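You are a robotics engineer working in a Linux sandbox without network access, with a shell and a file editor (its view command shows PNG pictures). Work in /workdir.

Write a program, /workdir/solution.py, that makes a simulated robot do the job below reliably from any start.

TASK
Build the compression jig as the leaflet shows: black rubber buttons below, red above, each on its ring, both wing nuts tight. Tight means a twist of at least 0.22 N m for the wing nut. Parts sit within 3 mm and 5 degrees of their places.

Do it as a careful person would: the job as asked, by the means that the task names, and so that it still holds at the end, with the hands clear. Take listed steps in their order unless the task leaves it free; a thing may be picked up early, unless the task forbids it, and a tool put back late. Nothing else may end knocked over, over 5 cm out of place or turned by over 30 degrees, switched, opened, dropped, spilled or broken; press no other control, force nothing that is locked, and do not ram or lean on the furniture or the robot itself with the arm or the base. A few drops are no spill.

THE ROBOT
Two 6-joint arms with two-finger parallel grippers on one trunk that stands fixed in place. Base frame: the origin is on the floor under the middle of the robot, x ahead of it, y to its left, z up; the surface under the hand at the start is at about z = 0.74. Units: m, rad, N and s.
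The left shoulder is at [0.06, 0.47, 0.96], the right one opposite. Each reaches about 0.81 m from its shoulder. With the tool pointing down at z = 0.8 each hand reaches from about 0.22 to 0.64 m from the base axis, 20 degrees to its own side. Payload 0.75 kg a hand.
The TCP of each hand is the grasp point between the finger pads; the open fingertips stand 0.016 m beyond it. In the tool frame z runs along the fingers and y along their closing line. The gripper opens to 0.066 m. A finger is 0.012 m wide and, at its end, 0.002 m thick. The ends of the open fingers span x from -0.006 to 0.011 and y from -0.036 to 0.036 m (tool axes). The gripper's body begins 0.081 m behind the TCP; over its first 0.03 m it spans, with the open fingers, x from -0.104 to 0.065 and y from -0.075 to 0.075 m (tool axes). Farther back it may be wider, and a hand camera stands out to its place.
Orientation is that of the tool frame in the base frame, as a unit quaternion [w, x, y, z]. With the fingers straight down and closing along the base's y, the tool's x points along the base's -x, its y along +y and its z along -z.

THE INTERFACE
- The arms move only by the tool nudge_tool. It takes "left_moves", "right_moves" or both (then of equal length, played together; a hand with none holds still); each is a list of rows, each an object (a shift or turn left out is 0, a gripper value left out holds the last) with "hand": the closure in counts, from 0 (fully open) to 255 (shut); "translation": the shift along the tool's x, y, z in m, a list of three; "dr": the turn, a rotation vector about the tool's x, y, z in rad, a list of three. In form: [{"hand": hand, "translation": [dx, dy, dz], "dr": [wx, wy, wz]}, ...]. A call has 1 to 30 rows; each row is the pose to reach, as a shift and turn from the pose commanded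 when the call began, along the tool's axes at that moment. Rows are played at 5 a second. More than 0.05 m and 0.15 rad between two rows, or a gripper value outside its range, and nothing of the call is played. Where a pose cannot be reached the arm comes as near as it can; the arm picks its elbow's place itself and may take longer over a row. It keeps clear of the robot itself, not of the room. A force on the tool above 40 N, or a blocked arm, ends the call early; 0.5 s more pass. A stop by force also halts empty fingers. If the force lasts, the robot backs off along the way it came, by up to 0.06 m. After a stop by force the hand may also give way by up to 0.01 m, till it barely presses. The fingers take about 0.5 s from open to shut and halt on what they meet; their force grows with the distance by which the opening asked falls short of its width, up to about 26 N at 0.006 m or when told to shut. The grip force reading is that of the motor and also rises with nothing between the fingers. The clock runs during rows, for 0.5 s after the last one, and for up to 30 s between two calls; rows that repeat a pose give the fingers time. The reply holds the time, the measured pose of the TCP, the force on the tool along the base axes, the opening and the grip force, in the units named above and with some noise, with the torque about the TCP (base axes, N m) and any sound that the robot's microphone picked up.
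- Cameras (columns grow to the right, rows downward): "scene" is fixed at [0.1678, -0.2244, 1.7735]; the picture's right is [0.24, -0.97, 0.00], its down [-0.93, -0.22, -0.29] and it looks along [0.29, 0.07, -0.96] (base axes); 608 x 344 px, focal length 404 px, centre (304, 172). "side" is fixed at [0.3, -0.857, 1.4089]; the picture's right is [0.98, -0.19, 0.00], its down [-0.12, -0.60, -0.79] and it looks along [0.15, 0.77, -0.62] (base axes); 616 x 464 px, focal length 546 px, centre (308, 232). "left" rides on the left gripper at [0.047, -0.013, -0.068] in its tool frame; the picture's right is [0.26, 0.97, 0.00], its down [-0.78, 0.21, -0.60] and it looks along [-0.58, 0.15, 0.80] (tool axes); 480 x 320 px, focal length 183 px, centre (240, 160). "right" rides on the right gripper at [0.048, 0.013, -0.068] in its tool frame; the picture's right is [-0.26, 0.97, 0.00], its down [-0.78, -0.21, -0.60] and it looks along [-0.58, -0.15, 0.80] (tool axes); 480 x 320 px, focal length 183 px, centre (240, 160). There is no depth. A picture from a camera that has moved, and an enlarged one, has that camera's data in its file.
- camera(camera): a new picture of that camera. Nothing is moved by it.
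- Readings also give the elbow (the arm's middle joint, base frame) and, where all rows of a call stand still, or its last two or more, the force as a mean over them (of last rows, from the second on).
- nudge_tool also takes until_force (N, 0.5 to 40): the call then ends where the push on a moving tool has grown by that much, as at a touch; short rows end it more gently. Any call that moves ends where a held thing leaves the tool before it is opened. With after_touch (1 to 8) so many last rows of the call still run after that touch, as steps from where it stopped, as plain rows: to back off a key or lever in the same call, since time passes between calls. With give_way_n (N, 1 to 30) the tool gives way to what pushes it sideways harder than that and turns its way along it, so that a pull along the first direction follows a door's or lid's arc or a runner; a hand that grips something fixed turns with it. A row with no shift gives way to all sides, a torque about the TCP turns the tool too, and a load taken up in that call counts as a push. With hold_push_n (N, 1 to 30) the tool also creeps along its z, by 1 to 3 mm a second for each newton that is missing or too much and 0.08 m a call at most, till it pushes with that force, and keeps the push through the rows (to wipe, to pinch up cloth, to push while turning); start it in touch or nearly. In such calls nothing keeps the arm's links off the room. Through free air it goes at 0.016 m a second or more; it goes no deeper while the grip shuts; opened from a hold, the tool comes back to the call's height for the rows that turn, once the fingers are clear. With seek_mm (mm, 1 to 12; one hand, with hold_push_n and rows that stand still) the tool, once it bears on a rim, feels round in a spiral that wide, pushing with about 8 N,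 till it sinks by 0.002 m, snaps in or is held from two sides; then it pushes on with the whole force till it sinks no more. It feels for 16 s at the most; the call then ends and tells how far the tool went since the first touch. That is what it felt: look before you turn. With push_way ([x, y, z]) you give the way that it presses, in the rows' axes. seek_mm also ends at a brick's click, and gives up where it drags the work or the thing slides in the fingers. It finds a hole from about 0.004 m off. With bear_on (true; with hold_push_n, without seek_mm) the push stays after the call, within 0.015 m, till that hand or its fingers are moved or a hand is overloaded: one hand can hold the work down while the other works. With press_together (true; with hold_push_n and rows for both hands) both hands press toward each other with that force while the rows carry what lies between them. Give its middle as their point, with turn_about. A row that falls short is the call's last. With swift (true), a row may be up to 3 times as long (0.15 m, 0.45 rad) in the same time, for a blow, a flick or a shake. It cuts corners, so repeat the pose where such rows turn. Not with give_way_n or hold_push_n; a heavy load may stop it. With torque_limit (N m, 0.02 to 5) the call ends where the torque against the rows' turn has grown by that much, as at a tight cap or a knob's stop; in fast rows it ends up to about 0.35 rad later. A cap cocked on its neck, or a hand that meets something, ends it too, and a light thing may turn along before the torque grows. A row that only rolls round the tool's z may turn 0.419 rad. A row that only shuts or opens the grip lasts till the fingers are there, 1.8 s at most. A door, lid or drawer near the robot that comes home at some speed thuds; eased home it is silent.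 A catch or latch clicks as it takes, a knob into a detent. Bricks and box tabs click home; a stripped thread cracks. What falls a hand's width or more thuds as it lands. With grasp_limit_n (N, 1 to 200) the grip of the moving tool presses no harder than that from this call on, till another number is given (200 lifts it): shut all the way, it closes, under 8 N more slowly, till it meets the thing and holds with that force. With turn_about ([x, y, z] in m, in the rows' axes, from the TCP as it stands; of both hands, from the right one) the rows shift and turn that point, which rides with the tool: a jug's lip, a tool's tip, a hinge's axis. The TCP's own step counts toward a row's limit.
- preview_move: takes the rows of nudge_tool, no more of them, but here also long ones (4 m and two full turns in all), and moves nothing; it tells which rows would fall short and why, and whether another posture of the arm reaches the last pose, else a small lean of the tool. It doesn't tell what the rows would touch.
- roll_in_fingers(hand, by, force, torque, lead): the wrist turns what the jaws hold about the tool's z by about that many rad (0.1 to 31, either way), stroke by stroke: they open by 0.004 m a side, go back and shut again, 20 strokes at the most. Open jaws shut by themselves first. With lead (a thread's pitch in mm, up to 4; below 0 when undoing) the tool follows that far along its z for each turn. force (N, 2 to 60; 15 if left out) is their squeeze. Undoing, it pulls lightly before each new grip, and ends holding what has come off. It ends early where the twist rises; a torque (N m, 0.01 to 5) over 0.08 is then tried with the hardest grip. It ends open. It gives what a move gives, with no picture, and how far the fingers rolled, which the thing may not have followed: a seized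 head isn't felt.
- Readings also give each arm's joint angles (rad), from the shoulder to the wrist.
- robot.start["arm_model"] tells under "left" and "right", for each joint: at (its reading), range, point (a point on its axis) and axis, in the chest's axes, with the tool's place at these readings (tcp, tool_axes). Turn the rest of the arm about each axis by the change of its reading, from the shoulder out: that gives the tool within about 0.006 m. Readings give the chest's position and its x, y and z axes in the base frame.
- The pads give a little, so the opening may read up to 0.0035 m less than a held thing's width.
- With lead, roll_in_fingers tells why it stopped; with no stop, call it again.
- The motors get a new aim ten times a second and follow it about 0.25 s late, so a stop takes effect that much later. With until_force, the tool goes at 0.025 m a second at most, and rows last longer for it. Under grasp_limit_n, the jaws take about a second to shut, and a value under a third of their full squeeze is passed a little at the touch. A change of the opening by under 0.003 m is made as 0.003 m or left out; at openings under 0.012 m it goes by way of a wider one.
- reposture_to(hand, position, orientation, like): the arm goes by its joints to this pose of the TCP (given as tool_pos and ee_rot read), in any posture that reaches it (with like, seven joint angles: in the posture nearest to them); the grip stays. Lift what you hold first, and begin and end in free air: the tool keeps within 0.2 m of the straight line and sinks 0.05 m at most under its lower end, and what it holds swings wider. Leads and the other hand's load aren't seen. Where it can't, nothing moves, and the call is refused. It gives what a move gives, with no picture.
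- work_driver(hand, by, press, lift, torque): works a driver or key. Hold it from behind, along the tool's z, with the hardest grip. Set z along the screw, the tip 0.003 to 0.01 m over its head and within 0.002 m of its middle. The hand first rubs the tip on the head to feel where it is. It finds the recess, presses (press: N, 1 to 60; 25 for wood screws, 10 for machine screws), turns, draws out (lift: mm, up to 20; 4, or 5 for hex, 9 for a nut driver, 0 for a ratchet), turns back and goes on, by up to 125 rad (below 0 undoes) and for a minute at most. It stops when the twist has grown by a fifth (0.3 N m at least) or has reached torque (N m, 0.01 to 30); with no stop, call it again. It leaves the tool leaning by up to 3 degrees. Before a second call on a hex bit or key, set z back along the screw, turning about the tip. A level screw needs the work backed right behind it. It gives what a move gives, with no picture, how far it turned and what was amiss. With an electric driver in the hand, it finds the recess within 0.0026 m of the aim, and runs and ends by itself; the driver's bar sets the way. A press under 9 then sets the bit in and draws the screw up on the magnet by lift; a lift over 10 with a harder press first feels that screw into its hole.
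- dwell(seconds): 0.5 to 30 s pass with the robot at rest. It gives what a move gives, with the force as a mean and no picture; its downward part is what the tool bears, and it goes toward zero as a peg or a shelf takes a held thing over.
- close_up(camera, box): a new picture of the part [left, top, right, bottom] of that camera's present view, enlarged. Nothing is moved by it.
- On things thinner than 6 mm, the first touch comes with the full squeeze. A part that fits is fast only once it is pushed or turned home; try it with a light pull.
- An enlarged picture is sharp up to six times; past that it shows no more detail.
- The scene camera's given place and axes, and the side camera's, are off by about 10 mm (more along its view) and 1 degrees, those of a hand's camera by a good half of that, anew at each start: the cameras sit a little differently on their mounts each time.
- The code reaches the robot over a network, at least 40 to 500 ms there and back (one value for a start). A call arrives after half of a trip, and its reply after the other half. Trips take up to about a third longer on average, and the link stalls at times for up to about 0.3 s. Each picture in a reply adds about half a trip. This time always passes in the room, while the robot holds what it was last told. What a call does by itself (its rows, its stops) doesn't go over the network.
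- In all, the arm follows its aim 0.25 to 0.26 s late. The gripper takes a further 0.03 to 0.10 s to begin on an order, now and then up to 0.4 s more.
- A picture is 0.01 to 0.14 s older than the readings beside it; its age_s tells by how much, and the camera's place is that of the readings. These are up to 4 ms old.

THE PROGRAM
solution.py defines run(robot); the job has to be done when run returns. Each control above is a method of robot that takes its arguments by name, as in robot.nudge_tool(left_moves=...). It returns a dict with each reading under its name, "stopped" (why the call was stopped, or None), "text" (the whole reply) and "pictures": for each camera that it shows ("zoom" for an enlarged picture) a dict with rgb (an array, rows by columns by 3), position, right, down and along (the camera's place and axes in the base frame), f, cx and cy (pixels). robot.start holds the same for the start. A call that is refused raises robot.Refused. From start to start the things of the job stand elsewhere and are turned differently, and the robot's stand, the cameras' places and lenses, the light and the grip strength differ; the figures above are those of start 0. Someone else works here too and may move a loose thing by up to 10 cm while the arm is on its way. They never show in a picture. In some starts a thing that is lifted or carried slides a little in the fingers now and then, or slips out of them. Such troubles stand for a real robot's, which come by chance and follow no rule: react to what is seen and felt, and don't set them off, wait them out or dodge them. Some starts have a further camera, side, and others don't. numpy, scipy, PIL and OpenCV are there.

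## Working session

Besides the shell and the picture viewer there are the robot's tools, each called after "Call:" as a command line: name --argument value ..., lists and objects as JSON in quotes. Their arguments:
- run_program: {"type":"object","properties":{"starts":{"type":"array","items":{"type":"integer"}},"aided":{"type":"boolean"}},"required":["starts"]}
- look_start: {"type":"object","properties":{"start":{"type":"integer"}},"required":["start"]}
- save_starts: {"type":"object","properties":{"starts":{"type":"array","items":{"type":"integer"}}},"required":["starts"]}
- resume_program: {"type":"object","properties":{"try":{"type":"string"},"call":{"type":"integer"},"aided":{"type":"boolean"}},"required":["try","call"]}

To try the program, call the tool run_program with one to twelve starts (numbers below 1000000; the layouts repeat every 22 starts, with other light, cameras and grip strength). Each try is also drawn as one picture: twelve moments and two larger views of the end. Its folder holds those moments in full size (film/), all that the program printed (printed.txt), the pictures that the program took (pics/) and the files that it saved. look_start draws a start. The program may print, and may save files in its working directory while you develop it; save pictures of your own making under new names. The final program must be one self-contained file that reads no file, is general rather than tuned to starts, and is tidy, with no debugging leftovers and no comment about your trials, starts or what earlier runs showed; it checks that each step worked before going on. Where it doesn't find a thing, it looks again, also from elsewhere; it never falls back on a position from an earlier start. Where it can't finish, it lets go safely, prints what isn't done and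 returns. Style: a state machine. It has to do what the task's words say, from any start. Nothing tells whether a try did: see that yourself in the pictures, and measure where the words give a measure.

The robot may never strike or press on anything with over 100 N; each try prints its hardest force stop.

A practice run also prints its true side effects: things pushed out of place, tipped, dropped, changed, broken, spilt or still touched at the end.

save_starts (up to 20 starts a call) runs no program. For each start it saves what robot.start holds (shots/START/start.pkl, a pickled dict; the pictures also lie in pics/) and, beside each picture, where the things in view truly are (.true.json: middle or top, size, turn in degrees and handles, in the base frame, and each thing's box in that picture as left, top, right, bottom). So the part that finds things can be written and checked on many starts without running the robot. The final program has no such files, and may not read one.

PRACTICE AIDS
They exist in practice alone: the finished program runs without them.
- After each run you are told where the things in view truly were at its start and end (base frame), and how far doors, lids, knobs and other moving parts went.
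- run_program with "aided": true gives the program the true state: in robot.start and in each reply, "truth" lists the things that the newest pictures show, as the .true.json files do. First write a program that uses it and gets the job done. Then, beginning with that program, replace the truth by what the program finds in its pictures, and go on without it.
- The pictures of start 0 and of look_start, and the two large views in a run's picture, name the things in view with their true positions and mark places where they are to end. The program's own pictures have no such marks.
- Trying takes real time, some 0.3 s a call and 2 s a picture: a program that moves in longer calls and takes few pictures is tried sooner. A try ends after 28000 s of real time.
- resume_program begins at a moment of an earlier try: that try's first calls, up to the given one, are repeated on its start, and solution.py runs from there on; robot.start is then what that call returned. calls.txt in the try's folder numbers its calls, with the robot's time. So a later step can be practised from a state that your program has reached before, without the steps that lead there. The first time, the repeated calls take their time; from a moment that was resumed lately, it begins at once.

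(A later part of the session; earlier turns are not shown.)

```bash
cd /workdir; d=$(ls -d runs/* | tail -1); cat $d/printed.txt | cut -c1-260; ls $d $d/pics | tr '\n' ' '
```

```text
start 0.0 [0.3853, -0.1575, 0.9634] [-0.009, -0.003, 1.0, -0.007] [-0.6, 0.8, -1.1] [0.764, 0.36, 0.0, 1.403, 0.002, 1.403, 0.757] 0.066 None ['scene', 'right', 'left', 'side'] 0.0
down .1 1.6 [0.3845, -0.1572, 0.8706] [-0.003, -0.003, 1.0, -0.002] [0.4, 1.2, 4.2] [0.766, 0.449, 0.0, 1.585, 0.002, 1.115, 0.757] 0.066 None [] 0.9
cam ['stopped', 'text', 'taken', 'truth', 'pictures'] taken 1.2
[1, 0, 0]1 2.6 [0.3833, -0.1585, 0.8676] [-0.004, -0.003, 1.0, -0.003] [1.9, 1.7, 2.2] [0.766, 0.45, 0.0, 1.595, 0.002, 1.108, 0.757] 0.066 None [] 1.7
[1, 0, 0]1 3.4 [0.3825, -0.1593, 0.8667] [-0.005, -0.004, 1.0, -0.004] [3.2, 2.6, 0.9] [0.766, 0.45, 0.0, 1.599, 0.002, 1.108, 0.757] 0.066 None [] 2.2
[1, 0, 0]1 4.2 [0.3813, -0.1595, 0.8656] [-0.006, -0.003, 1.0, -0.005] [5.7, 3.9, 0.3] [0.768, 0.45, 0.0, 1.602, 0.002, 1.107, 0.761] 0.066 None [] 2.6
[1, 0, 0]1 5.0 [0.3786, -0.1594, 0.8635] [-0.008, -0.003, 1.0, -0.006] [6.3, 5.0, 0.4] [0.771, 0.45, 0.0, 1.611, 0.002, 1.101, 0.764] 0.066 None [] 3.1
[1, 0, 0]1 5.8 [0.3768, -0.1589, 0.862] [-0.008, -0.003, 1.0, -0.007] [6.2, 4.4, -0.7] [0.775, 0.45, 0.0, 1.616, 0.002, 1.098, 0.768] 0.066 None [] 3.7
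[1, 0, 0]1 6.7 [0.3747, -0.1593, 0.8601] [-0.01, -0.003, 1.0, -0.008] [6.3, 5.6, -1.7] [0.778, 0.45, 0.0, 1.623, 0.002, 1.094, 0.771] 0.066 None [] 4.1
[1, 0, 0]1 7.5 [0.3728, -0.1605, 0.859] [-0.011, -0.003, 1.0, -0.01] [8.9, 7.8, -2.2] [0.78, 0.449, 0.0, 1.63, 0.002, 1.093, 0.773] 0.066 None [] 4.6
[1, 0, 0]1 8.3 [0.3714, -0.1594, 0.8589] [-0.011, -0.003, 1.0, -0.01] [9.4, 7.7, -3.8] [0.784, 0.449, 0.0, 1.632, 0.002, 1.093, 0.777] 0.066 None [] 5.0
[1, 0, 0]1 9.1 [0.3691, -0.1599, 0.8591] [-0.011, -0.003, 1.0, -0.01] [9.3, 7.8, -2.2] [0.785, 0.442, 0.0, 1.641, 0.002, 1.089, 0.778] 0.066 None [] 5.5
[1, 0, 0]1 9.9 [0.3672, -0.1597, 0.8582] [-0.011, -0.003, 1.0, -0.011] [9.3, 8.7, -3.1] [0.789, 0.442, 0.0, 1.646, 0.002, 1.086, 0.782] 0.066 None [] 6.0
[1, 0, 0]-1 10.7 [0.3665, -0.1593, 0.8584] [-0.011, -0.003, 1.0, -0.011] [5.3, 5.4, -3.1] [0.791, 0.44, 0.0, 1.648, 0.002, 1.086, 0.784] 0.066 None [] 6.4
[1, 0, 0]-1 11.6 [0.3664, -0.1594, 0.8585] [-0.011, -0.003, 1.0, -0.011] [2.3, 2.7, -3.9] [0.791, 0.44, 0.0, 1.648, 0.002, 1.086, 0.784] 0.066 None [] 7.0
[1, 0, 0]-1 12.4 [0.3662, -0.1598, 0.8588] [-0.012, -0.003, 1.0, -0.011] [-2.8, -2.5, -3.1] [0.791, 0.44, 0.0, 1.646, 0.002, 1.089, 0.784] 0.066 None [] 7.4
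[1, 0, 0]-1 13.2 [0.3679, -0.1585, 0.8611] [-0.01, -0.003, 1.0, -0.01] [-5.0, -3.7, -3.1] [0.791, 0.438, 0.0, 1.639, 0.002, 1.094, 0.784] 0.066 None [] 7.9
[1, 0, 0]-1 14.0 [0.3708, -0.1583, 0.8634] [-0.009, -0.002, 1.0, -0.008] [-6.3, -4.4, -1.6] [0.785, 0.438, 0.0, 1.63, 0.002, 1.096, 0.78] 0.066 None [] 8.4
[1, 0, 0]-1 14.9 [0.373, -0.158, 0.8652] [-0.007, -0.002, 1.0, -0.006] [-7.8, -6.6, 0.3] [0.784, 0.438, 0.0, 1.623, 0.002, 1.1, 0.777] 0.066 None [] 8.9
[1, 0, 0]-1 15.7 [0.3743, -0.1584, 0.8652] [-0.007, -0.003, 1.0, -0.006] [-6.9, -5.7, 1.3] [0.78, 0.44, 0.0, 1.618, 0.002, 1.101, 0.773] 0.066 None [] 9.4
[1, 0, 0]-1 16.5 [0.3768, -0.1575, 0.8656] [-0.007, -0.002, 1.0, -0.006] [-8.4, -7.5, 0.7] [0.778, 0.445, 0.0, 1.609, 0.002, 1.107, 0.771] 0.066 None [] 9.9
[1, 0, 0]-1 17.3 [0.378, -0.1568, 0.8659] [-0.007, -0.003, 1.0, -0.006] [-9.4, -7.2, 1.1] [0.777, 0.45, 0.0, 1.602, 0.002, 1.108, 0.771] 0.066 None [] 10.5
[1, 0, 0]-1 18.1 [0.3796, -0.1581, 0.865] [-0.007, -0.003, 1.0, -0.006] [-8.8, -6.7, -0.1] [0.773, 0.452, 0.0, 1.6, 0.002, 1.108, 0.766] 0.066 None [] 11.0
[1, 0, 0]-1 18.9 [0.3815, -0.1572, 0.8643] [-0.007, -0.003, 1.0, -0.006] [-8.3, -6.7, 0.7] [0.771, 0.459, 0.0, 1.592, 0.002, 1.11, 0.764] 0.066 None [] 11.5
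[1, 0, 0]-1 19.8 [0.3829, -0.1574, 0.8647] [-0.007, -0.003, 1.0, -0.006] [-9.2, -6.0, 0.3] [0.768, 0.461, 0.0, 1.587, 0.002, 1.114, 0.761] 0.066 None [] 11.9
[0, 0, 1]1 20.6 [0.3835, -0.157, 0.8636] [-0.007, -0.003, 1.0, -0.006] [-7.7, -5.2, 1.4] [0.768, 0.464, 0.0, 1.585, 0.002, 1.112, 0.761] 0.066 None [] 12.4
[0, 0, 1]1 21.4 [0.3844, -0.1571, 0.8622] [-0.006, -0.003, 1.0, -0.005] [-5.4, -3.8, 2.1] [0.766, 0.468, 0.0, 1.585, 0.002, 1.107, 0.759] 0.066 None [] 12.9
[0, 0, 1]1 22.3 [0.3853, -0.1565, 0.8606] [-0.006, -0.003, 1.0, -0.004] [-5.4, -3.9, 2.2] [0.766, 0.471, 0.0, 1.585, 0.002, 1.101, 0.759] 0.066 None [] 13.6
[0, 0, 1]1 23.1 [0.3854, -0.1566, 0.8592] [-0.006, -0.003, 1.0, -0.005] [-5.2, -3.5, 2.3] [0.766, 0.475, 0.0, 1.585, 0.002, 1.1, 0.759] 0.066 None [] 14.1
[0, 0, 1]1 23.9 [0.3863, -0.1554, 0.8586] [-0.003, -0.003, 1.0, -0.003] [-2.0, -0.7, 3.6] [0.766, 0.476, 0.0, 1.583, 0.002, 1.091, 0.759] 0.066 None [] 14.6
[0, 0, 1]1 24.8 [0.3868, -0.1555, 0.8571] [-0.003, -0.003, 1.0, -0.003] [-1.4, 0.4, 2.8] [0.766, 0.48, 0.0, 1.585, 0.002, 1.087, 0.759] 0.066 None [] 15.1
[0, 0, 1]1 25.6 [0.3871, -0.1552, 0.8547] [-0.003, -0.003, 1.0, -0.003] [-1.7, -0.2, 3.6] [0.766, 0.485, 0.0, 1.585, 0.002, 1.082, 0.759] 0.066 None [] 15.5
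[0, 0, 1]1 26.4 [0.3875, -0.1551, 0.8529] [-0.003, -0.003, 1.0, -0.003] [-2.0, 1.1, 3.8] [0.766, 0.489, 0.0, 1.585, 0.002, 1.079, 0.759] 0.066 None [] 16.0
[0, 0, 1]1 27.2 [0.3876, -0.155, 0.8516] [-0.003, -0.003, 1.0, -0.003] [-0.8, -0.2, 4.0] [0.766, 0.49, 0.0, 1.585, 0.002, 1.075, 0.759] 0.066 None [] 16.5
[0, 0, 1]1 28.0 [0.3872, -0.1551, 0.8495] [-0.003, -0.003, 1.0, -0.002] [-0.3, 2.0, 2.5] [0.766, 0.492, 0.0, 1.592, 0.002, 1.065, 0.759] 0.066 None [] 16.9
[0, 0, 1]-1 28.8 [0.3871, -0.1557, 0.8492] [-0.003, -0.003, 1.0, -0.003] [0.6, 1.8, 2.1] [0.764, 0.492, 0.0, 1.593, 0.002, 1.066, 0.757] 0.066 None [] 17.5
[0, 0, 1]-1 29.7 [0.3859, -0.1569, 0.8493] [-0.006, -0.003, 1.0, -0.005] [-3.0, -2.6, 1.3] [0.764, 0.492, 0.0, 1.593, 0.002, 1.073, 0.757] 0.066 None [] 18.0
[0, 0, 1]-1 30.5 [0.3854, -0.1575, 0.8492] [-0.008, -0.003, 1.0, -0.007] [-2.5, -0.5, 0.1] [0.764, 0.492, 0.0, 1.593, 0.002, 1.079, 0.757] 0.066 None [] 18.4
[0, 0, 1]-1 31.3 [0.3844, -0.1586, 0.8495] [-0.011, -0.003, 1.0, -0.01] [-4.5, -3.1, -3.4] [0.764, 0.492, 0.0, 1.593, 0.002, 1.087, 0.757] 0.066 None [] 18.9
[0, 0, 1]-1 32.1 [0.3842, -0.1589, 0.8497] [-0.011, -0.003, 1.0, -0.01] [-2.3, -1.2, -3.0] [0.764, 0.492, 0.0, 1.592, 0.002, 1.089, 0.757] 0.066 None [] 19.3
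[0, 0, 1]-1 32.9 [0.384, -0.1591, 0.8499] [-0.012, -0.003, 1.0, -0.011] [-1.6, -0.3, -3.2] [0.764, 0.49, 0.0, 1.592, 0.002, 1.093, 0.757] 0.066 None [] 19.8
[0, 0, 1]-1 33.8 [0.3833, -0.1599, 0.85] [-0.014, -0.003, 1.0, -0.013] [-0.7, -1.3, -4.9] [0.764, 0.49, 0.0, 1.592, 0.002, 1.098, 0.757] 0.066 None [] 20.3
[0, 0, 1]-1 34.6 [0.3829, -0.1605, 0.8507] [-0.016, -0.003, 1.0, -0.014] [-0.5, -0.2, -5.5] [0.764, 0.49, 0.0, 1.59, 0.002, 1.105, 0.757] 0.066 None [] 20.9
[0, 0, 1]-1 35.4 [0.3828, -0.1604, 0.852] [-0.017, -0.003, 1.0, -0.015] [-1.0, -0.2, -6.4] [0.764, 0.489, 0.0, 1.587, 0.002, 1.11, 0.757] 0.066 None [] 21.4
[0, 0, 1]-1 36.2 [0.383, -0.1602, 0.8541] [-0.017, -0.003, 1.0, -0.015] [0.2, 0.3, -6.2] [0.764, 0.487, 0.0, 1.583, 0.002, 1.117, 0.757] 0.066 None [] 21.8
[0, 0, 1]-1 37.0 [0.3835, -0.1602, 0.8554] [-0.016, -0.003, 1.0, -0.015] [-0.3, 0.2, -5.3] [0.764, 0.485, 0.0, 1.58, 0.002, 1.121, 0.757] 0.066 None [] 22.3
[0, 0, 1]-1 37.9 [0.384, -0.1598, 0.8567] [-0.016, -0.003, 1.0, -0.015] [-0.6, 0.2, -5.3] [0.763, 0.485, 0.0, 1.576, 0.002, 1.124, 0.757] 0.066 None [] 22.8
right hand would fall short: row 1 (row 1: joint 2 at its end (1 is at the shoulder); short by 0.125 m and 0.0 rad; no clear posture reaches the last pose from here)
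repost 39.0 [0.4484, -0.2516, 0.8434] [-0.006, 0.002, 1.0, -0.003] [3.8, 2.4, 2.1] [0.511, 0.482, 0.0, 1.634, 0.002, 1.042, 0.513] 0.066 None [] 23.6
zoom ['stopped', 'text', '2.67 times; it has an f, cx and cy of its own', 'truth', 'pictures'] 2.67 times; it has an f, cx and cy of its own 24.3
cam ['stopped', 'text', 'taken', 'truth', 'pictures'] taken 24.8
shut 40.6 [0.4479, -0.2519, 0.8427] [-0.007, 0.001, 1.0, -0.004] [2.0, 0.5, 2.0] [0.511, 0.482, 0.0, 1.635, 0.002, 1.04, 0.511] 0.0 None [] 25.5
cam ['stopped', 'text', 'taken', 'truth', 'pictures'] taken 26.0
zoom ['stopped', 'text', '4.00 times; it has an f, cx and cy of its own', 'truth', 'pictures'] 4.00 times; it has an f, cx and cy of its own 26.4
cam ['stopped', 'text', '2.32 times; it has an f, cx and cy of its own', 'truth', 'pictures'] 2.32 times; it has an f, cx and cy of its own 27.1
runs/004_start0: calls.txt film film.png log.pkl pics printed.txt solution.py  runs/004_start0/pics: 000_left.json 000_left.png 000_right.json 000_right.png 000_scene.json 000_scene.png 000_side.json 000_side.png 002_right.json 002_right.png 056_zoom.json 056_zoom.png 057_right.json 057_right.png 059_right.json 059_right.png 060_zoom.json 060_zoom.png 061_zoom.json 061_zoom.png 
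```

```bash
cd /workdir; cat > mont.py <<'E'
import sys
from PIL import Image, ImageDraw
def mont(files,out,cols=2,scale=1.0):
    ims=[Image.open(f).convert('RGB') for f in files]
    w=int(max(i.width for i in ims)*scale);h=int(max(i.height for i in ims)*scale)
    rows=(len(ims)+cols-1)//cols
    W=Image.new('RGB',(w*cols,h*rows))
    for k,(i,f) in enumerate(zip(ims,files)):
        i=i.resize((int(i.width*scale),int(i.height*scale)),Image.LANCZOS)
        ImageDraw.Draw(i).text((3,3),f.split('/')[-1][:-4],fill=(255,0,255))
        W.paste(i,((k%cols)*w,(k//cols)*h))
    W.save(out)
if __name__=='__main__':
    mont(sys.argv[3:],'/workdir/pics/m.png',int(sys.argv[1]),float(sys.argv[2]))
E
cd runs/004_start0/pics; python3 /workdir/mont.py 2 1.2 057_right.png 059_right.png 060_zoom.png 061_zoom.png
```

```text
(no output)
```

View /workdir/pics/m.png

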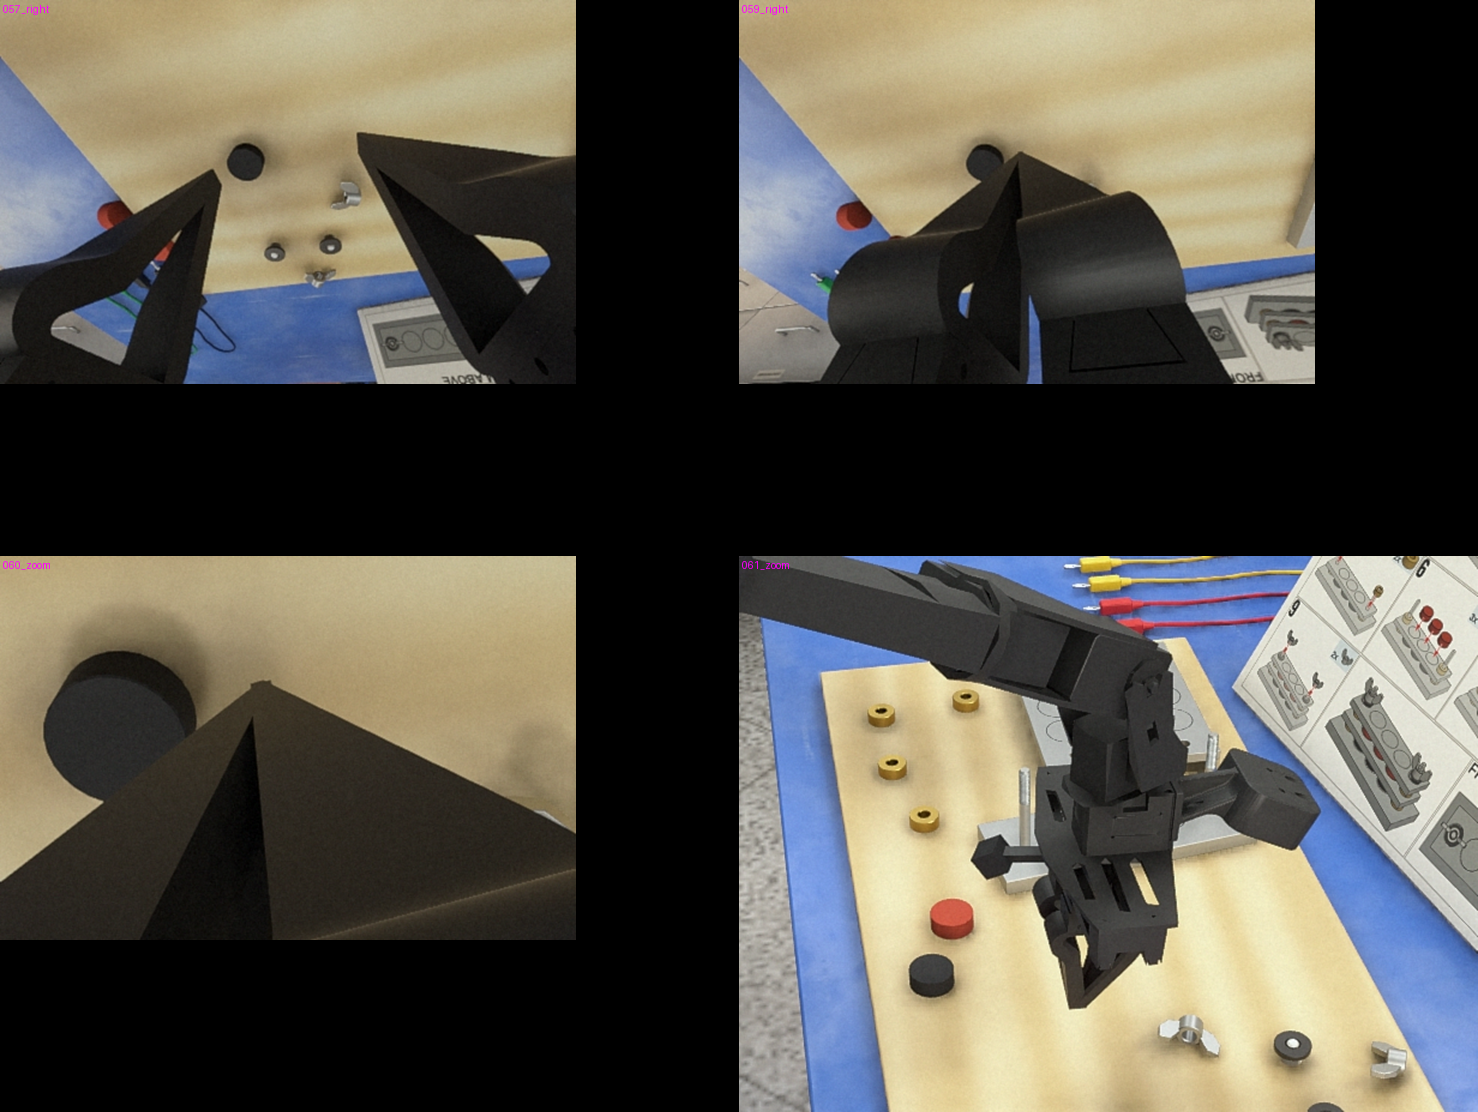

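```bash
mkdir -p /workdir/dev; cd /workdir; cat > dev/kin.py <<'E'
import numpy as np, time, pickle
from scipy.spatial.transform import Rotation as Rot
pi=np.pi
def rx(a): c,s=np.cos(a),np.sin(a); return np.array([[1,0,0],[0,c,-s],[0,s,c]])
def ry(a): c,s=np.cos(a),np.sin(a); return np.array([[c,0,s],[0,1,0],[-s,0,c]])
def rz(a): c,s=np.cos(a),np.sin(a); return np.array([[c,-s,0],[s,c,0],[0,0,1]])
def rexp(v): return Rot.from_rotvec(v).as_matrix()
def rlog(R): return Rot.from_matrix(R).as_rotvec()
def frame(p,R=np.eye(3)):
    T=np.eye(4);T[:3,:3]=R;T[:3,3]=p;return T
inv=np.linalg.inv
R0=np.array([[0,0,1.],[0,1,0],[-1,0,0]])
L1=np.hypot(.3,.06);A1=np.arctan2(.06,.3);L2=.3;L3=.2
def sh(h): return np.array([.06,.47 if h=='left' else -.47,.96])
def sg(h): return -1 if h=='left' else 1
def fk(h,q):
    s=sg(h);Rh=rz(s*q[0])
    Rf=Rh@ry(q[1]+q[2]-pi/2)
    w=sh(h)+Rh@np.array([np.sin(q[1]+A1),0,np.cos(q[1]+A1)])*L1+Rf[:,0]*L2
    R=Rf@rx(s*q[3])@ry(q[4])@rx(s*q[5])@R0
    return frame(w+R[:,2]*L3,R)
def ik(h,T,near=None):
    s=sg(h);w=T[:3,3]-T[:3,2]*L3-sh(h)
    d=np.linalg.norm(w)
    if d>L1+L2-1e-4: return None
    hd=np.arctan2(w[1],w[0]);el=np.arctan2(w[2],np.hypot(w[0],w[1]))
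    a=np.arccos((L1*L1+d*d-L2*L2)/(2*L1*d));b=np.arccos((L2*L2+d*d-L1*L1)/(2*L2*d))
    q2=pi/2-(el+a)-A1;pf=b-el
    M=(rz(hd)@ry(pf)).T@T[:3,:3]@R0.T
    q6=np.arccos(np.clip(M[0,0],-1,1));q5=np.arctan2(M[1,0],-M[2,0]);q7=np.arctan2(M[0,1],M[0,2])
    return np.array([s*hd,q2,pf+pi/2-q2,s*q5,q6,s*q7])
def read_T(r,h):
    q=r[h+'_ee_rot'];return frame(r[h+'_tool_pos'],Rot.from_quat([q[1],q[2],q[3],q[0]]).as_matrix())
def read_q(r,h): return np.array(r[h+'_joint angles'])[[0,1,3,4,5,6]]
def quat(R):
    q=Rot.from_matrix(R).as_quat();return [float(q[3]),float(q[0]),float(q[1]),float(q[2])]
DOWN=np.diag([-1.,1,-1])
def cam_T(p): return frame(p['position'],np.array([p['right'],p['down'],p['along']]).T)
class Arm:
    def __init__(s,robot,h):
        s.robot=robot;s.h=h;s.cmd=read_T(robot.start,h);s.r=robot.start
    def rows(s,Ts,hand=None,**kw):
        for i in range(0,len(Ts),30):
            rows=[]
            for T in Ts[i:i+30]:
                D=inv(s.cmd)@T
                row={'translation':[float(x) for x in D[:3,3]],'dr':[float(x) for x in rlog(D[:3,:3])]}
                if hand is not None: row['hand']=hand
                rows.append(row)
            s.r=s.robot.nudge_tool(**{s.h+'_moves':rows},**kw)
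            s.cmd=T
            if s.r['stopped']: print('STOP',s.r['stopped']); break
        return s.r
    def go(s,T,step=.035,**kw):
        a=s.cmd;v=rlog(a[:3,:3].T@T[:3,:3]);d=T[:3,3]-a[:3,3]
        n=int(max(np.linalg.norm(d)/step,np.linalg.norm(v)/.13))+1
        return s.rows([frame(a[:3,3]+d*(i+1)/n,a[:3,:3]@rexp(v*(i+1)/n)) for i in range(n)],**kw)
    def goq(s,T,**kw):
        a=ik(s.h,s.cmd);b=ik(s.h,T)
        for n in range(1,200):
            Ts=[fk(s.h,a+(b-a)*i/n) for i in range(n+1)]
            if all(np.linalg.norm(x[:3,3]-y[:3,3])<.04 and np.linalg.norm(rlog(x[:3,:3].T@y[:3,:3]))<.14 for x,y in zip(Ts,Ts[1:])): break
        out=None
        for i in range(1,len(Ts),18): out=s.rows(Ts[i:i+18],**kw)
        return out
    def rep(s,T):
        s.r=s.robot.reposture_to(hand=s.h,position=[float(x) for x in T[:3,3]],orientation=quat(T[:3,:3]));s.cmd=T;return s.r
def box_at(pic_T,P,half,f=183,cx=240,cy=160):
    c=(inv(pic_T)@np.r_[P,1])[:3];u=f*c[0]/c[2]+cx;v=f*c[1]/c[2]+cy
    hw=half*1.5
    u=np.clip(u,hw,480-hw);v=np.clip(v,half,320-half)
    return [int(u-hw),int(v-half),int(u+hw),int(v+half)]
E
cat > dev/e1.py <<'E'
def run(robot):
    log=[];rng=np.random.default_rng(1)
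    A={h:Arm(robot,h) for h in('left','right')}
    park={h:frame([.27,-.47*sg(h),1.0],DOWN) for h in A}
    for h in A: A[h].rep(park[h])
    base=[t for t in robot.start['truth'] if 'base' in t['name']][0]
    B=np.array(base['centre']);B[2]=.764
    for h in A:
        a=A[h];n=0
        while n<22:
            hd=np.arctan2(*(B-sh(h))[1::-1])
            R=rexp(rng.normal(size=3)*[.35,.35,0])@rz(hd+rng.uniform(-2.8,2.8))@DOWN
            if R[2,2]>-.75: continue
            look=R@np.array([-.52,0,.85])
            if look[2]>-.65: continue
            dist=rng.uniform(.22,.32)
            p=B-look*dist-R@np.array([.047,0,-.068])
            if p[2]<.875 or p[0]>.56: continue
            T=frame(p,R);q=ik(h,T)
            if q is None or q[1]>1.1 or q[4]<.25 or abs(q[3])>1.5 or abs(q[5])>2.8 or q[4]>2: continue
            if (T@[-.104,0,-.096,1])[2]<.88 or (T@[-.104,0,-.096,1])[0]>.64: continue
            n+=1
            up=a.cmd.copy();up[2,3]=max(up[2,3],.93)
            a.go(up)
            up=T.copy();up[2,3]=max(up[2,3],.93)
            if ik(h,up) is not None: a.goq(up)
            r=a.goq(T)
            r=robot.dwell(seconds=.7)
            p0=robot.camera(camera=h)['pictures'][h]
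            z=robot.close_up(camera=h,box=box_at(cam_T(p0),B,62))['pictures']['zoom']
            log.append(dict(h=h,cmd=T,r=r,full=p0,zoom=z))
        a.goq(park[h])
    pickle.dump(log,open('log.pkl','wb'))
E
cat dev/kin.py dev/e1.py > solution.py
```

```text
(no output)
```

Call:
run_program --starts '[0,5]' --aided true

```text
start 0: the program crashed; ended at 173 s after 161 calls; force stops 0; side effects: none; picture: runs/005_start0/film.png
truly, at the start (base frame, m): compression jig base middle [0.527, -0.017, 0.79], turned 8.0 degrees; brass spacer middle [0.393, 0.028, 0.757], turned -55.0 degrees; brass spacer middle [0.378, 0.099, 0.757], turned 107.0 degrees; black rubber button middle [0.375, -0.142, 0.758], turned 116.0 degrees; black rubber button middle [0.471, -0.302, 0.758], turned 59.0 degrees; black rubber button middle [0.655, -0.447, 0.754], turned 48.0 degrees; pressure plate middle [0.515, 0.14, 0.766], turned -90.0 degrees; brass spacer middle [0.378, 0.174, 0.757], turned -151.0 degrees; brass spacer middle [0.448, 0.183, 0.757], turned -54.0 degrees; red rubber button middle [0.396, -0.089, 0.758], turned 52.0 degrees; red rubber button middle [0.548, -0.435, 0.758], turned -60.0 degrees; red rubber button middle [0.498, -0.456, 0.754], turned -180.0 degrees; pressure plate middle [0.6, 0.14, 0.766], turned -90.0 degrees; thick washer middle [0.58, -0.25, 0.762], turned -90.0 degrees; thick washer middle [0.58, -0.31, 0.762], turned -90.0 degrees; wing nut middle [0.633, -0.271, 0.76], turned -115.0 degrees
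truly, at the end (base frame, m): compression jig base middle [0.527, -0.017, 0.79], turned 8.0 degrees; brass spacer middle [0.393, 0.028, 0.757], turned -55.0 degrees; brass spacer middle [0.378, 0.099, 0.757], turned 107.0 degrees; black rubber button middle [0.375, -0.142, 0.758], turned 116.0 degrees; black rubber button middle [0.471, -0.302, 0.758], turned 59.0 degrees; black rubber button middle [0.655, -0.447, 0.754], turned 48.0 degrees; pressure plate middle [0.515, 0.14, 0.766], turned -90.0 degrees; brass spacer middle [0.378, 0.174, 0.757], turned -151.0 degrees; brass spacer middle [0.448, 0.183, 0.757], turned -54.0 degrees; red rubber button middle [0.396, -0.089, 0.758], turned 52.0 degrees; red rubber button middle [0.548, -0.435, 0.758], turned -60.0 degrees; red rubber button middle [0.498, -0.456, 0.754], turned -180.0 degrees; pressure plate middle [0.6, 0.14, 0.766], turned -90.0 degrees; thick washer middle [0.58, -0.25, 0.762], turned -90.0 degrees; thick washer middle [0.58, -0.31, 0.762], turned -90.0 degrees; wing nut middle [0.633, -0.271, 0.76], turned -115.0 degrees
Traceback (most recent call last):
  File "solution.py", line 98, in run
    if ik(h,up) is not None: a.goq(up)
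                             ~~~~~^^^^
  File "solution.py", line 61, in goq
    Ts=[fk(s.h,a+(b-a)*i/n) for i in range(n+1)]
                  ~^~
TypeError: unsupported operand type(s) for -: 'float' and 'NoneType'

start 5: the program ran to its end; ended at 383 s after 271 calls; force stops 0; side effects: none; picture: runs/005_start5/film.png
truly, at the start (base frame, m): compression jig base middle [0.453, -0.033, 0.79], turned 1.0 degrees; brass spacer middle [0.343, 0.097, 0.757], turned -71.0 degrees; brass spacer middle [0.432, 0.251, 0.757], turned -111.0 degrees; black rubber button middle [0.479, -0.179, 0.758], turned -113.0 degrees; black rubber button middle [0.624, -0.068, 0.758], turned -144.0 degrees; black rubber button middle [0.356, -0.243, 0.758], turned -164.0 degrees; pressure plate middle [0.515, 0.14, 0.766], turned -90.0 degrees; brass spacer middle [0.436, 0.108, 0.757], turned -23.0 degrees; brass spacer middle [0.391, 0.243, 0.757], turned 17.0 degrees; red rubber button middle [0.382, -0.17, 0.758], turned -105.0 degrees; red rubber button middle [0.548, -0.449, 0.753], turned -72.0 degrees; red rubber button middle [0.368, -0.376, 0.758], turned 100.0 degrees; pressure plate middle [0.6, 0.14, 0.766], turned -90.0 degrees; thick washer middle [0.58, -0.25, 0.762], turned -90.0 degrees; thick washer middle [0.58, -0.31, 0.762], turned -90.0 degrees; wing nut middle [0.515, -0.114, 0.76], turned 82.0 degrees
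truly, at the end (base frame, m): compression jig base middle [0.453, -0.033, 0.79], turned 1.0 degrees; brass spacer middle [0.343, 0.097, 0.757], turned -71.0 degrees; brass spacer middle [0.432, 0.251, 0.757], turned -111.0 degrees; black rubber button middle [0.479, -0.179, 0.758], turned -113.0 degrees; black rubber button middle [0.624, -0.068, 0.758], turned -144.0 degrees; black rubber button middle [0.356, -0.243, 0.758], turned -164.0 degrees; pressure plate middle [0.515, 0.14, 0.766], turned -90.0 degrees; brass spacer middle [0.436, 0.108, 0.757], turned -23.0 degrees; brass spacer middle [0.391, 0.243, 0.757], turned 17.0 degrees; red rubber button middle [0.382, -0.17, 0.758], turned -105.0 degrees; red rubber button middle [0.548, -0.449, 0.753], turned -72.0 degrees; red rubber button middle [0.368, -0.376, 0.758], turned 100.0 degrees; pressure plate middle [0.6, 0.14, 0.766], turned -90.0 degrees; thick washer middle [0.58, -0.25, 0.762], turned -90.0 degrees; thick washer middle [0.58, -0.31, 0.762], turned -90.0 degrees; wing nut middle [0.515, -0.114, 0.76], turned 82.0 degrees
```

```bash
cd /workdir; ls runs; d=runs/005_start0; cat $d/printed.txt | cut -c1-260; python3 mont.py 4 0.9 $(ls $d/pics/*zoom.png | awk 'NR%3==1' | head -12)
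```

```text
002_start0
003_start0
004_start0
005_start0
005_start5
Traceback (most recent call last):
  File "solution.py", line 98, in run
    if ik(h,up) is not None: a.goq(up)
                             ~~~~~^^^^
  File "solution.py", line 61, in goq
    Ts=[fk(s.h,a+(b-a)*i/n) for i in range(n+1)]
                  ~^~
TypeError: unsupported operand type(s) for -: 'float' and 'NoneType'
```

View /workdir/pics/m.png

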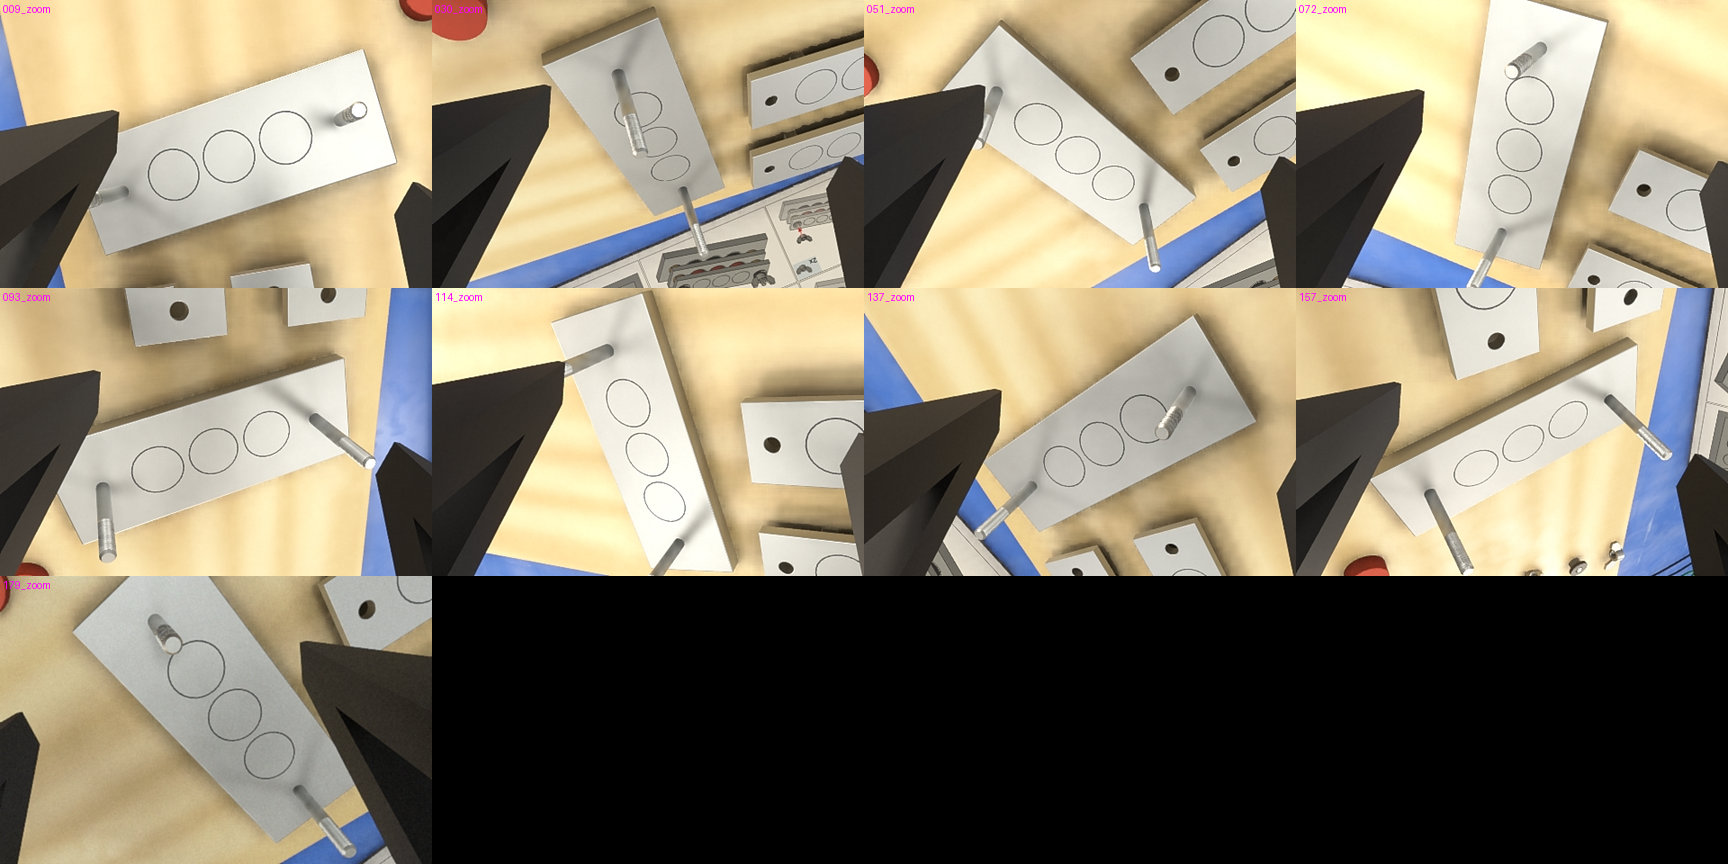

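```bash
cd /workdir; cat > dev/fit0.py <<'E'
import cv2, numpy as np
from kin import *
from scipy.ndimage import map_coordinates
class View:
    def __init__(s,p,blur=.7):
        s.rgb=p['rgb'];s.f=p['f'];s.c=np.array([p['cx'],p['cy']])-.5;s.T=cam_T(p)
        U,_,V=np.linalg.svd(s.T[:3,:3]);s.T[:3,:3]=U@V
        s.im=cv2.GaussianBlur(np.log(s.rgb.astype(np.float32)+25),(0,0),blur)
        s.h,s.w=s.rgb.shape[:2]
        s.dark=cv2.dilate(cv2.morphologyEx((s.rgb.max(2)<70).astype(np.uint8),cv2.MORPH_OPEN,np.ones((7,7))),np.ones((7,7)))
    def px(s,P): return P[...,:2]/P[...,2:]*s.f+s.c
    def at(s,uv,im=None):
        im=s.im if im is None else im
        uv=uv.astype(np.float32);sh=uv.shape[:-1];uv=uv.reshape(sh[0],-1,2)
        o=cv2.remap(im,uv[...,0],uv[...,1],cv2.INTER_LINEAR,borderMode=cv2.BORDER_REPLICATE)
        return o.reshape(sh+im.shape[2:])
def tr(T,P): return P@T[:3,:3].T+T[:3,3]
def circle(c,r,n,a0=0,a1=2*pi):
    a=a0+(np.arange(n)+.5)/n*(a1-a0);u=np.c_[np.cos(a),np.sin(a),0*a]
    return np.array(c)+r*u,np.c_[-u[:,1],u[:,0],0*a]
def seg(a,b,n):
    a=np.array(a,float);b=np.array(b,float);t=(np.arange(n)[:,None]+.5)/n
    return a+(b-a)*t,np.tile((b-a)/np.linalg.norm(b-a),(n,1))
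def base_model(eye,g):
    out=[];L,W=.095,.035
    cs=[(L,W),(-L,W),(-L,-W),(L,-W)]
    for i in range(4):
        a,b=cs[i],cs[(i+1)%4];out.append(seg(a+(0,),b+(0,),40 if i%2==0 else 20)+(0,))
    for k in(-1,0,1): out.append(circle([k*g[0],0,0],g[1],36)+(1,))
    for k in(-1,1):
        c=np.array([k*g[2],0,0]);d=eye-c;d[2]=0;D=np.linalg.norm(d);d/=D;n=np.array([-d[1],d[0],0])
        if D>.02:
          for sgn in(-1,1):
            o=c+g[3]*(sgn*n*np.sqrt(1-(g[3]/D)**2)+d*g[3]/D);out.append(seg(o+[0,0,.002],o+[0,0,.06],24)+(0,))
    return np.vstack([o[0] for o in out]),np.vstack([o[1] for o in out]),np.concatenate([np.full(len(o[0]),o[2]) for o in out])
def normals(v,T,P,t):
    uv=v.px(tr(T,P));d=v.px(tr(T,P+t*1e-4))-uv;d/=np.linalg.norm(d,axis=1,keepdims=True)+1e-12
    return uv,np.c_[d[:,1],-d[:,0]]
def resp(v,uv,n,kind):
    a=v.at(uv+n);b=v.at(uv-n);e=np.linalg.norm(a-b,axis=-1)
    l=np.minimum(v.at(uv+2*n),v.at(uv-2*n)).mean(-1)-v.at(uv).mean(-1)
    ok=(v.at(uv,v.dark)==0)&(uv[...,0]>2)&(uv[...,1]>2)&(uv[...,0]<v.w-3)&(uv[...,1]<v.h-3)
    return np.where(kind==1,np.maximum(l,0)*2,e)*ok
def shift_search(v,T,P,t,kind,R,step=2):
    uv,n=normals(v,T,P,t);g=np.arange(-R,R+1,step);D=np.stack(np.meshgrid(g,g),-1).reshape(-1,2)
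    r=resp(v,uv[:,None]+D,n[:,None]+0*D,kind[:,None]);sc=np.minimum(r,.15).sum(0)
    return D[sc.argmax()]
def match(v,T,P,t,kind,R):
    uv,n=normals(v,T,P,t);o=np.arange(-R,R+.1,.5)
    r=resp(v,uv[:,None]+n[:,None]*o[:,None],n[:,None]+0*o[:,None],kind[:,None])
    k=(r*np.exp(-.5*(o/R)**2)).argmax(1);i=np.arange(len(k));ok=(k>0)&(k<len(o)-1);k=np.clip(k,1,len(o)-2)
    w=np.maximum(r-.5*r[i,k][:,None],0)*(abs(o-o[k][:,None])<=1.6)
    off=(w*o).sum(1)/(w.sum(1)+1e-9)
    return uv+n*off[:,None],n,ok&(r[i,k]>.05)
def step(T,x):
    T=T.copy();T[:3,:3]=rexp(x[3:])@T[:3,:3];T[:3,3]+=x[:3];return T
def refine(v,T,model,Rs=(10,8,6,4,3,2,2)):
    for R in Rs:
        P,t,kind=model(inv(T)[:3,3]);m,n,ok=match(v,T,P,t,kind,R)
        for it in range(4):
            f=lambda x:((v.px(tr(step(T,x),P))-m)*n).sum(1)[ok]
            r=f(np.zeros(6));J=np.array([(f(e*1e-5)-r)/1e-5 for e in np.eye(6)]).T
            w=1/(1+(r/(R/5))**2)
            T=step(T,-np.linalg.solve(J.T@(J*w[:,None])+np.diag([1e3]*3+[1e2]*3),J.T@(w*r)))
    return T,(m,n,ok,r)
def draw(v,T,P,m=None,ok=None,s=2):
    im=cv2.resize(v.rgb,None,fx=s,fy=s,interpolation=cv2.INTER_CUBIC).copy()
    for u in v.px(tr(T,P)): cv2.circle(im,tuple(int(x) for x in (u+.5)*s),1,(255,0,0),-1)
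    if m is not None:
        for u in m[ok]: cv2.circle(im,tuple(int(x) for x in (u+.5)*s),1,(0,200,0),-1)
    return im
E
cat > dev/a1.py <<'E'
from fit0 import *
from PIL import Image
log=pickle.load(open('/workdir/runs/005_start5/log.pkl','rb'))
B=frame([.453,-.033,.764],rz(np.radians(1)))
g=np.array([.033,.015,.068,.004])
res=[];ims=[]
for rep in range(3):
  res=[];JJ=[]
  for e in log:
    v=View(e['zoom']);T=e.get('T')
    mod=lambda eye:base_model(eye,g)
    if T is None:
        T0=inv(v.T)@B;best=None
        for a in(-.06,-.03,0,.03,.06):
            T=T0@frame([0,0,0],rz(a));P,t,k=mod(inv(T)[:3,3]);d=shift_search(v,T,P,t,k,60,3)
            c=T[:3,3];d3=np.r_[d/v.f*c[2],0];T=frame([0,0,0],rexp(np.cross(c,d3)/(c@c)))@T
            T,o=refine(v,T,mod);sc=(abs(o[3])<.6).sum()
            if best is None or sc>best[0]:best=(sc,T)
        T=best[1]
    T,(m,n,ok,r)=refine(v,T,mod,(4,3,2,2));e['T']=T;e['inl']=(abs(r)<.5).sum()
    f=lambda x:((v.px(tr(step(T,x[:6]),base_model(inv(T)[:3,3],g+x[6:])[0]))-m)*n).sum(1)[ok]
    r=f(np.zeros(10));J=np.array([(f(x*1e-6)-r)/1e-6 for x in np.eye(10)]).T;w=1/(1+(r/.5)**2)
    H=J.T@(J*w[:,None]);b=J.T@(w*r);K=H[6:,:6]@inv(H[:6,:6])
    JJ.append((H[6:,6:]-K@H[:6,6:],b[6:]-K@b[:6]))
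    if rep==2:
        ims.append(draw(v,T,mod(inv(T)[:3,3])[0],m,ok))
        E=(B@inv(T));Rd=v.T
        tool=read_T(e['r'],e['h']);tt=E@inv(Rd)@tool
        print(e['h'][0],e['inl'],np.round(np.median(abs(r)),2),'dcam',np.round((E[:3,3]-Rd[:3,3])*1e3,1),'dtcp',np.round((tt[:3,3]-tool[:3,3])*1e3,1),'rot',np.round(np.degrees(rlog(E[:3,:3]@Rd[:3,:3].T)),1),np.round(read_q(e['r'],e['h']),2))
  g=g-np.linalg.solve(sum(j[0] for j in JJ),sum(j[1] for j in JJ));print(g*1e3)
pickle.dump(log,open('/workdir/dev/log5.pkl','wb'))
Image.fromarray(np.vstack([np.hstack(ims[0:2]),np.hstack(ims[30:32])])).save('/workdir/pics/m.png')
E
cd dev; time python3 a1.py
```

```text
[33.55595168 15.16535396 68.22277368  3.90061116]
[34.11210995 15.31530303 68.43387328  3.83562365]
l 131 0.44 dcam [-3.   0.9  7.2] dtcp [-3.7  2.7  6.4] rot [ 2.2  0.6 -0.6] [ 1.08  1.03  0.6  -0.24  1.61  0.44]
l 118 0.21 dcam [ 9.9 -4.4  6.2] dtcp [ 7.6 -0.7  6.4] rot [ 2.6  1.7 -1.8] [0.8  0.68 1.08 0.49 1.09 1.69]
l 139 0.39 dcam [ 2.8  7.8 12.4] dtcp [0.3 8.2 9.5] rot [ 2.1  1.9 -1.5] [ 1.11  0.45  1.5  -0.33  1.06  0.41]
l 189 0.23 dcam [ -1.7   9.5 -10.4] dtcp [ -2.9  10.3 -11. ] rot [ 0.7  0.5 -0.7] [ 0.77  0.44  1.5  -0.03  0.69 -1.72]
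l 189 0.21 dcam [-1.5 -2.3  6.6] dtcp [-1.6 -0.4  6.9] rot [ 2.4  0.2 -0.3] [ 1.2   0.87  0.71 -0.25  1.61  1.02]
l 125 0.44 dcam [ 8.5 -8.1  9.4] dtcp [ 6.  -3.6  9.1] rot [ 3.6  1.9 -1.6] [0.8  0.87 0.73 0.42 1.47 1.13]
l 189 0.24 dcam [-2.8 -0.2  7.4] dtcp [-3.1  1.5  7.3] rot [ 2.2  0.3 -0.3] [ 1.25  0.84  0.79 -0.34  1.66  0.76]
l 142 0.31 dcam [-12.9  -2.5   6.8] dtcp [-11.9   0.3   7. ] rot [ 2.6 -0.9 -0.7] [0.89 0.65 1.   0.16 1.48 0.52]
l 194 0.21 dcam [-1.4  7.3 -9.1] dtcp [-3.6  8.3 -9.8] rot [ 0.8  1.  -1.2] [ 0.68  0.46  1.49  0.13  0.75 -1.8 ]
l 146 0.19 dcam [-14.2  -0.8   7.4] dtcp [-13.1   2.4   6.8] rot [ 2.7 -0.9 -0.1] [ 0.92  0.66  0.91 -0.03  1.62 -0.03]
l 186 0.33 dcam [  3.   15.2 -14.7] dtcp [  1.1  14.7 -14.2] rot [-0.5  1.1 -0.8] [ 0.84  0.51  1.29 -0.2   0.96 -1.62]
l 100 0.37 dcam [14.5 -5.   7.6] dtcp [ 9.7 -1.5  6.7] rot [ 2.9  3.7 -0.7] [0.91 0.88 0.78 0.2  1.3  1.44]
l 121 0.3 dcam [13.  -1.1  4.2] dtcp [10.1  2.5  4.4] rot [ 2.4  1.9 -1.7] [0.66 1.06 0.36 0.68 1.67 1.48]
l 141 0.25 dcam [-0.9  7.1  1.7] dtcp [-3.   6.4  0. ] rot [ 0.9  1.2 -1.6] [ 0.94  0.44  1.59 -0.02  0.84  0.26]
l 181 0.34 dcam [ 7.  -2.4  9.7] dtcp [ 4.9 -0.1  8.7] rot [ 2.6  1.6 -1.8] [0.89 0.64 1.01 0.26 1.4  0.9 ]
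l 127 0.45 dcam [0.3 2.8 5.9] dtcp [-0.9  5.3  3.8] rot [ 2.9  0.4 -1.3] [ 1.    0.66  1.09 -0.27  1.34 -0.33]
l 83 0.44 dcam [ 4.6 19.2 -9.5] dtcp [ 2.6 11.8 -8.3] rot [-4.8  1.  -1.9] [0.76 1.04 0.56 0.39 1.63 0.52]
l 155 0.37 dcam [ 1.5 13.7 -9.9] dtcp [-0.  13.  -9.5] rot [-0.6  0.9 -0.6] [ 0.91  0.66  1.17 -0.27  1.06 -1.2 ]
l 136 0.18 dcam [-14.    0.5   7.1] dtcp [-12.7   4.    6.7] rot [ 2.7 -1.   0.3] [ 1.01  0.94  0.57 -0.25  1.74 -0.26]
l 168 0.34 dcam [ 1.5 16.2 -9. ] dtcp [-0.2 14.5 -8.4] rot [-1.2  1.  -0.5] [ 0.96  0.76  0.91 -0.3   1.41 -0.91]
l 153 0.28 dcam [-2.2 13.3 -8.5] dtcp [-2.9 13.2 -8.2] rot [-0.3  0.3 -0.5] [ 0.81  0.76  1.02 -0.04  1.09 -1.65]
l 183 0.25 dcam [-3.   7.4 -5.5] dtcp [-4.9  8.1 -6.2] rot [ 0.7  0.8 -1. ] [ 0.7   0.66  1.15  0.13  1.14 -1.31]
r 175 0.27 dcam [-1.6  8.  -9.7] dtcp [ -5.    3.3 -12.7] rot [-2.5 -0.9  4.3] [ 0.51  1.03  0.59  0.3   1.63 -1.62]
r 173 0.25 dcam [ 4.2  5.2 -8.9] dtcp [ -0.2   3.6 -11.6] rot [-3.  -1.6  5.7] [ 0.55  0.51  1.44  0.31  1.14 -0.96]
r 120 0.16 dcam [ -3.9  15.7 -12.2] dtcp [ 2.4  5.2 -7.6] rot [-9.  -3.2  5. ] [ 0.95  0.48  1.58 -0.14  0.53  2.61]
r 125 0.57 dcam [ 6.1 -0.4 -0.8] dtcp [10.8 -3.2  4.3] rot [-4.7 -2.5  3.1] [ 1.09  0.7   1.08 -0.2   1.19  1.96]
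r 82 0.32 dcam [15.7  0.8  0.3] dtcp [12.3 -2.1 -1.8] rot [-3.8  0.3  5.6] [ 0.69  0.76  0.98  0.23  1.54 -0.16]
r 133 0.23 dcam [ -4.1   5.1 -10.6] dtcp [ -0.8  -2.7 -10.3] rot [-5.1 -1.9  5.9] [0.67 0.5  1.42 0.63 0.92 1.74]
r 125 0.34 dcam [-1.6  2.3 -1.7] dtcp [1.7 1.  0.7] rot [-4.7 -3.9  4.1] [ 0.95  0.58  1.26 -0.14  1.3   0.28]
r 147 0.2 dcam [ 2.5 -1.9 -5.5] dtcp [ 5.4 -3.  -3.8] rot [-4.5 -2.8  5.4] [0.82 0.51 1.4  0.21 1.11 0.64]
r 186 0.25 dcam [ 0.5 -3.2 -6.6] dtcp [ 5.9 -4.2 -2.4] rot [-4.6 -3.5  5.1] [ 1.04  0.3   1.71 -0.03  0.71  1.7 ]
r 134 0.31 dcam [-2.9  3.9  0.9] dtcp [-2.2  3.   1. ] rot [-4.9 -3.9  4.5] [ 0.92  0.3   1.73 -0.21  0.93 -0.06]
r 121 0.4 dcam [-2.1 -0.3 -3.3] dtcp [-0.1  0.2 -1.1] rot [-4.7 -3.8  5.2] [ 0.91  0.4   1.64 -0.01  0.88  0.46]
r 136 0.56 dcam [ 6.7 -1.   2. ] dtcp [11.4 -4.2  6.6] rot [-4.3 -2.6  2.7] [ 1.16  0.59  1.2  -0.3   1.06  2.4 ]
r 140 0.3 dcam [ 7.4 -1.4  1.6] dtcp [11.2 -0.9  6. ] rot [-4.3 -2.7  3.9] [ 1.12  0.78  1.   -0.28  1.46  1.05]
r 139 0.47 dcam [-12.6   8.3   6.3] dtcp [-9.6 -0.4  2.4] rot [-5.9 -2.9  1.8] [ 0.73  0.89  0.52 -0.06  1.54 -2.2 ]
r 124 0.51 dcam [12.7  8.4  5.7] dtcp [9.1 2.2 1.8] rot [-5.2 -0.3  5.4] [ 0.83  0.41  1.47 -0.31  1.   -1.28]
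r 132 0.36 dcam [ 5.6 -3.3 -0.1] dtcp [ 7.8 -3.1  1.6] rot [-2.3 -2.6  3.6] [ 1.05  0.7   0.99 -0.34  1.64 -0.03]
r 141 0.47 dcam [ 9.4 -3.6  2. ] dtcp [13.3 -6.4  6.1] rot [-3.8 -2.1  2.2] [ 1.1   0.74  0.86 -0.14  1.4   2.  ]
r 137 0.34 dcam [  6.2  -7.7 -15.7] dtcp [  5.5  -4.3 -14.6] rot [-1.5 -2.3  6.3] [0.7  0.34 1.72 0.44 0.9  0.17]
r 147 0.38 dcam [ 7.8 -2.   2.5] dtcp [11.3 -3.2  7. ] rot [-3.7 -2.4  2.3] [ 1.18  0.92  0.58 -0.21  1.78  1.27]
r 72 0.59 dcam [-5.2  7.4 -1.3] dtcp [-1.2  2.   1.5] rot [-6.  -2.7  3.5] [0.83 0.57 1.29 0.25 1.18 0.99]
r 118 0.26 dcam [  5.1  -3.7 -17.4] dtcp [  3.8  -2.9 -17.3] rot [-1.  -1.9  5.4] [ 0.58  0.67  1.2   0.45  1.41 -0.15]
r 128 0.22 dcam [ 7.8  2.9 -1.7] dtcp [ 4.7  0.1 -4.5] rot [-3.6 -1.5  5.4] [ 0.68  0.61  1.26  0.12  1.24 -0.79]
[34.66008991 15.43427915 68.66388453  3.79986484]
real	0m23.931s
user	0m23.390s
sys	0m2.801s
```

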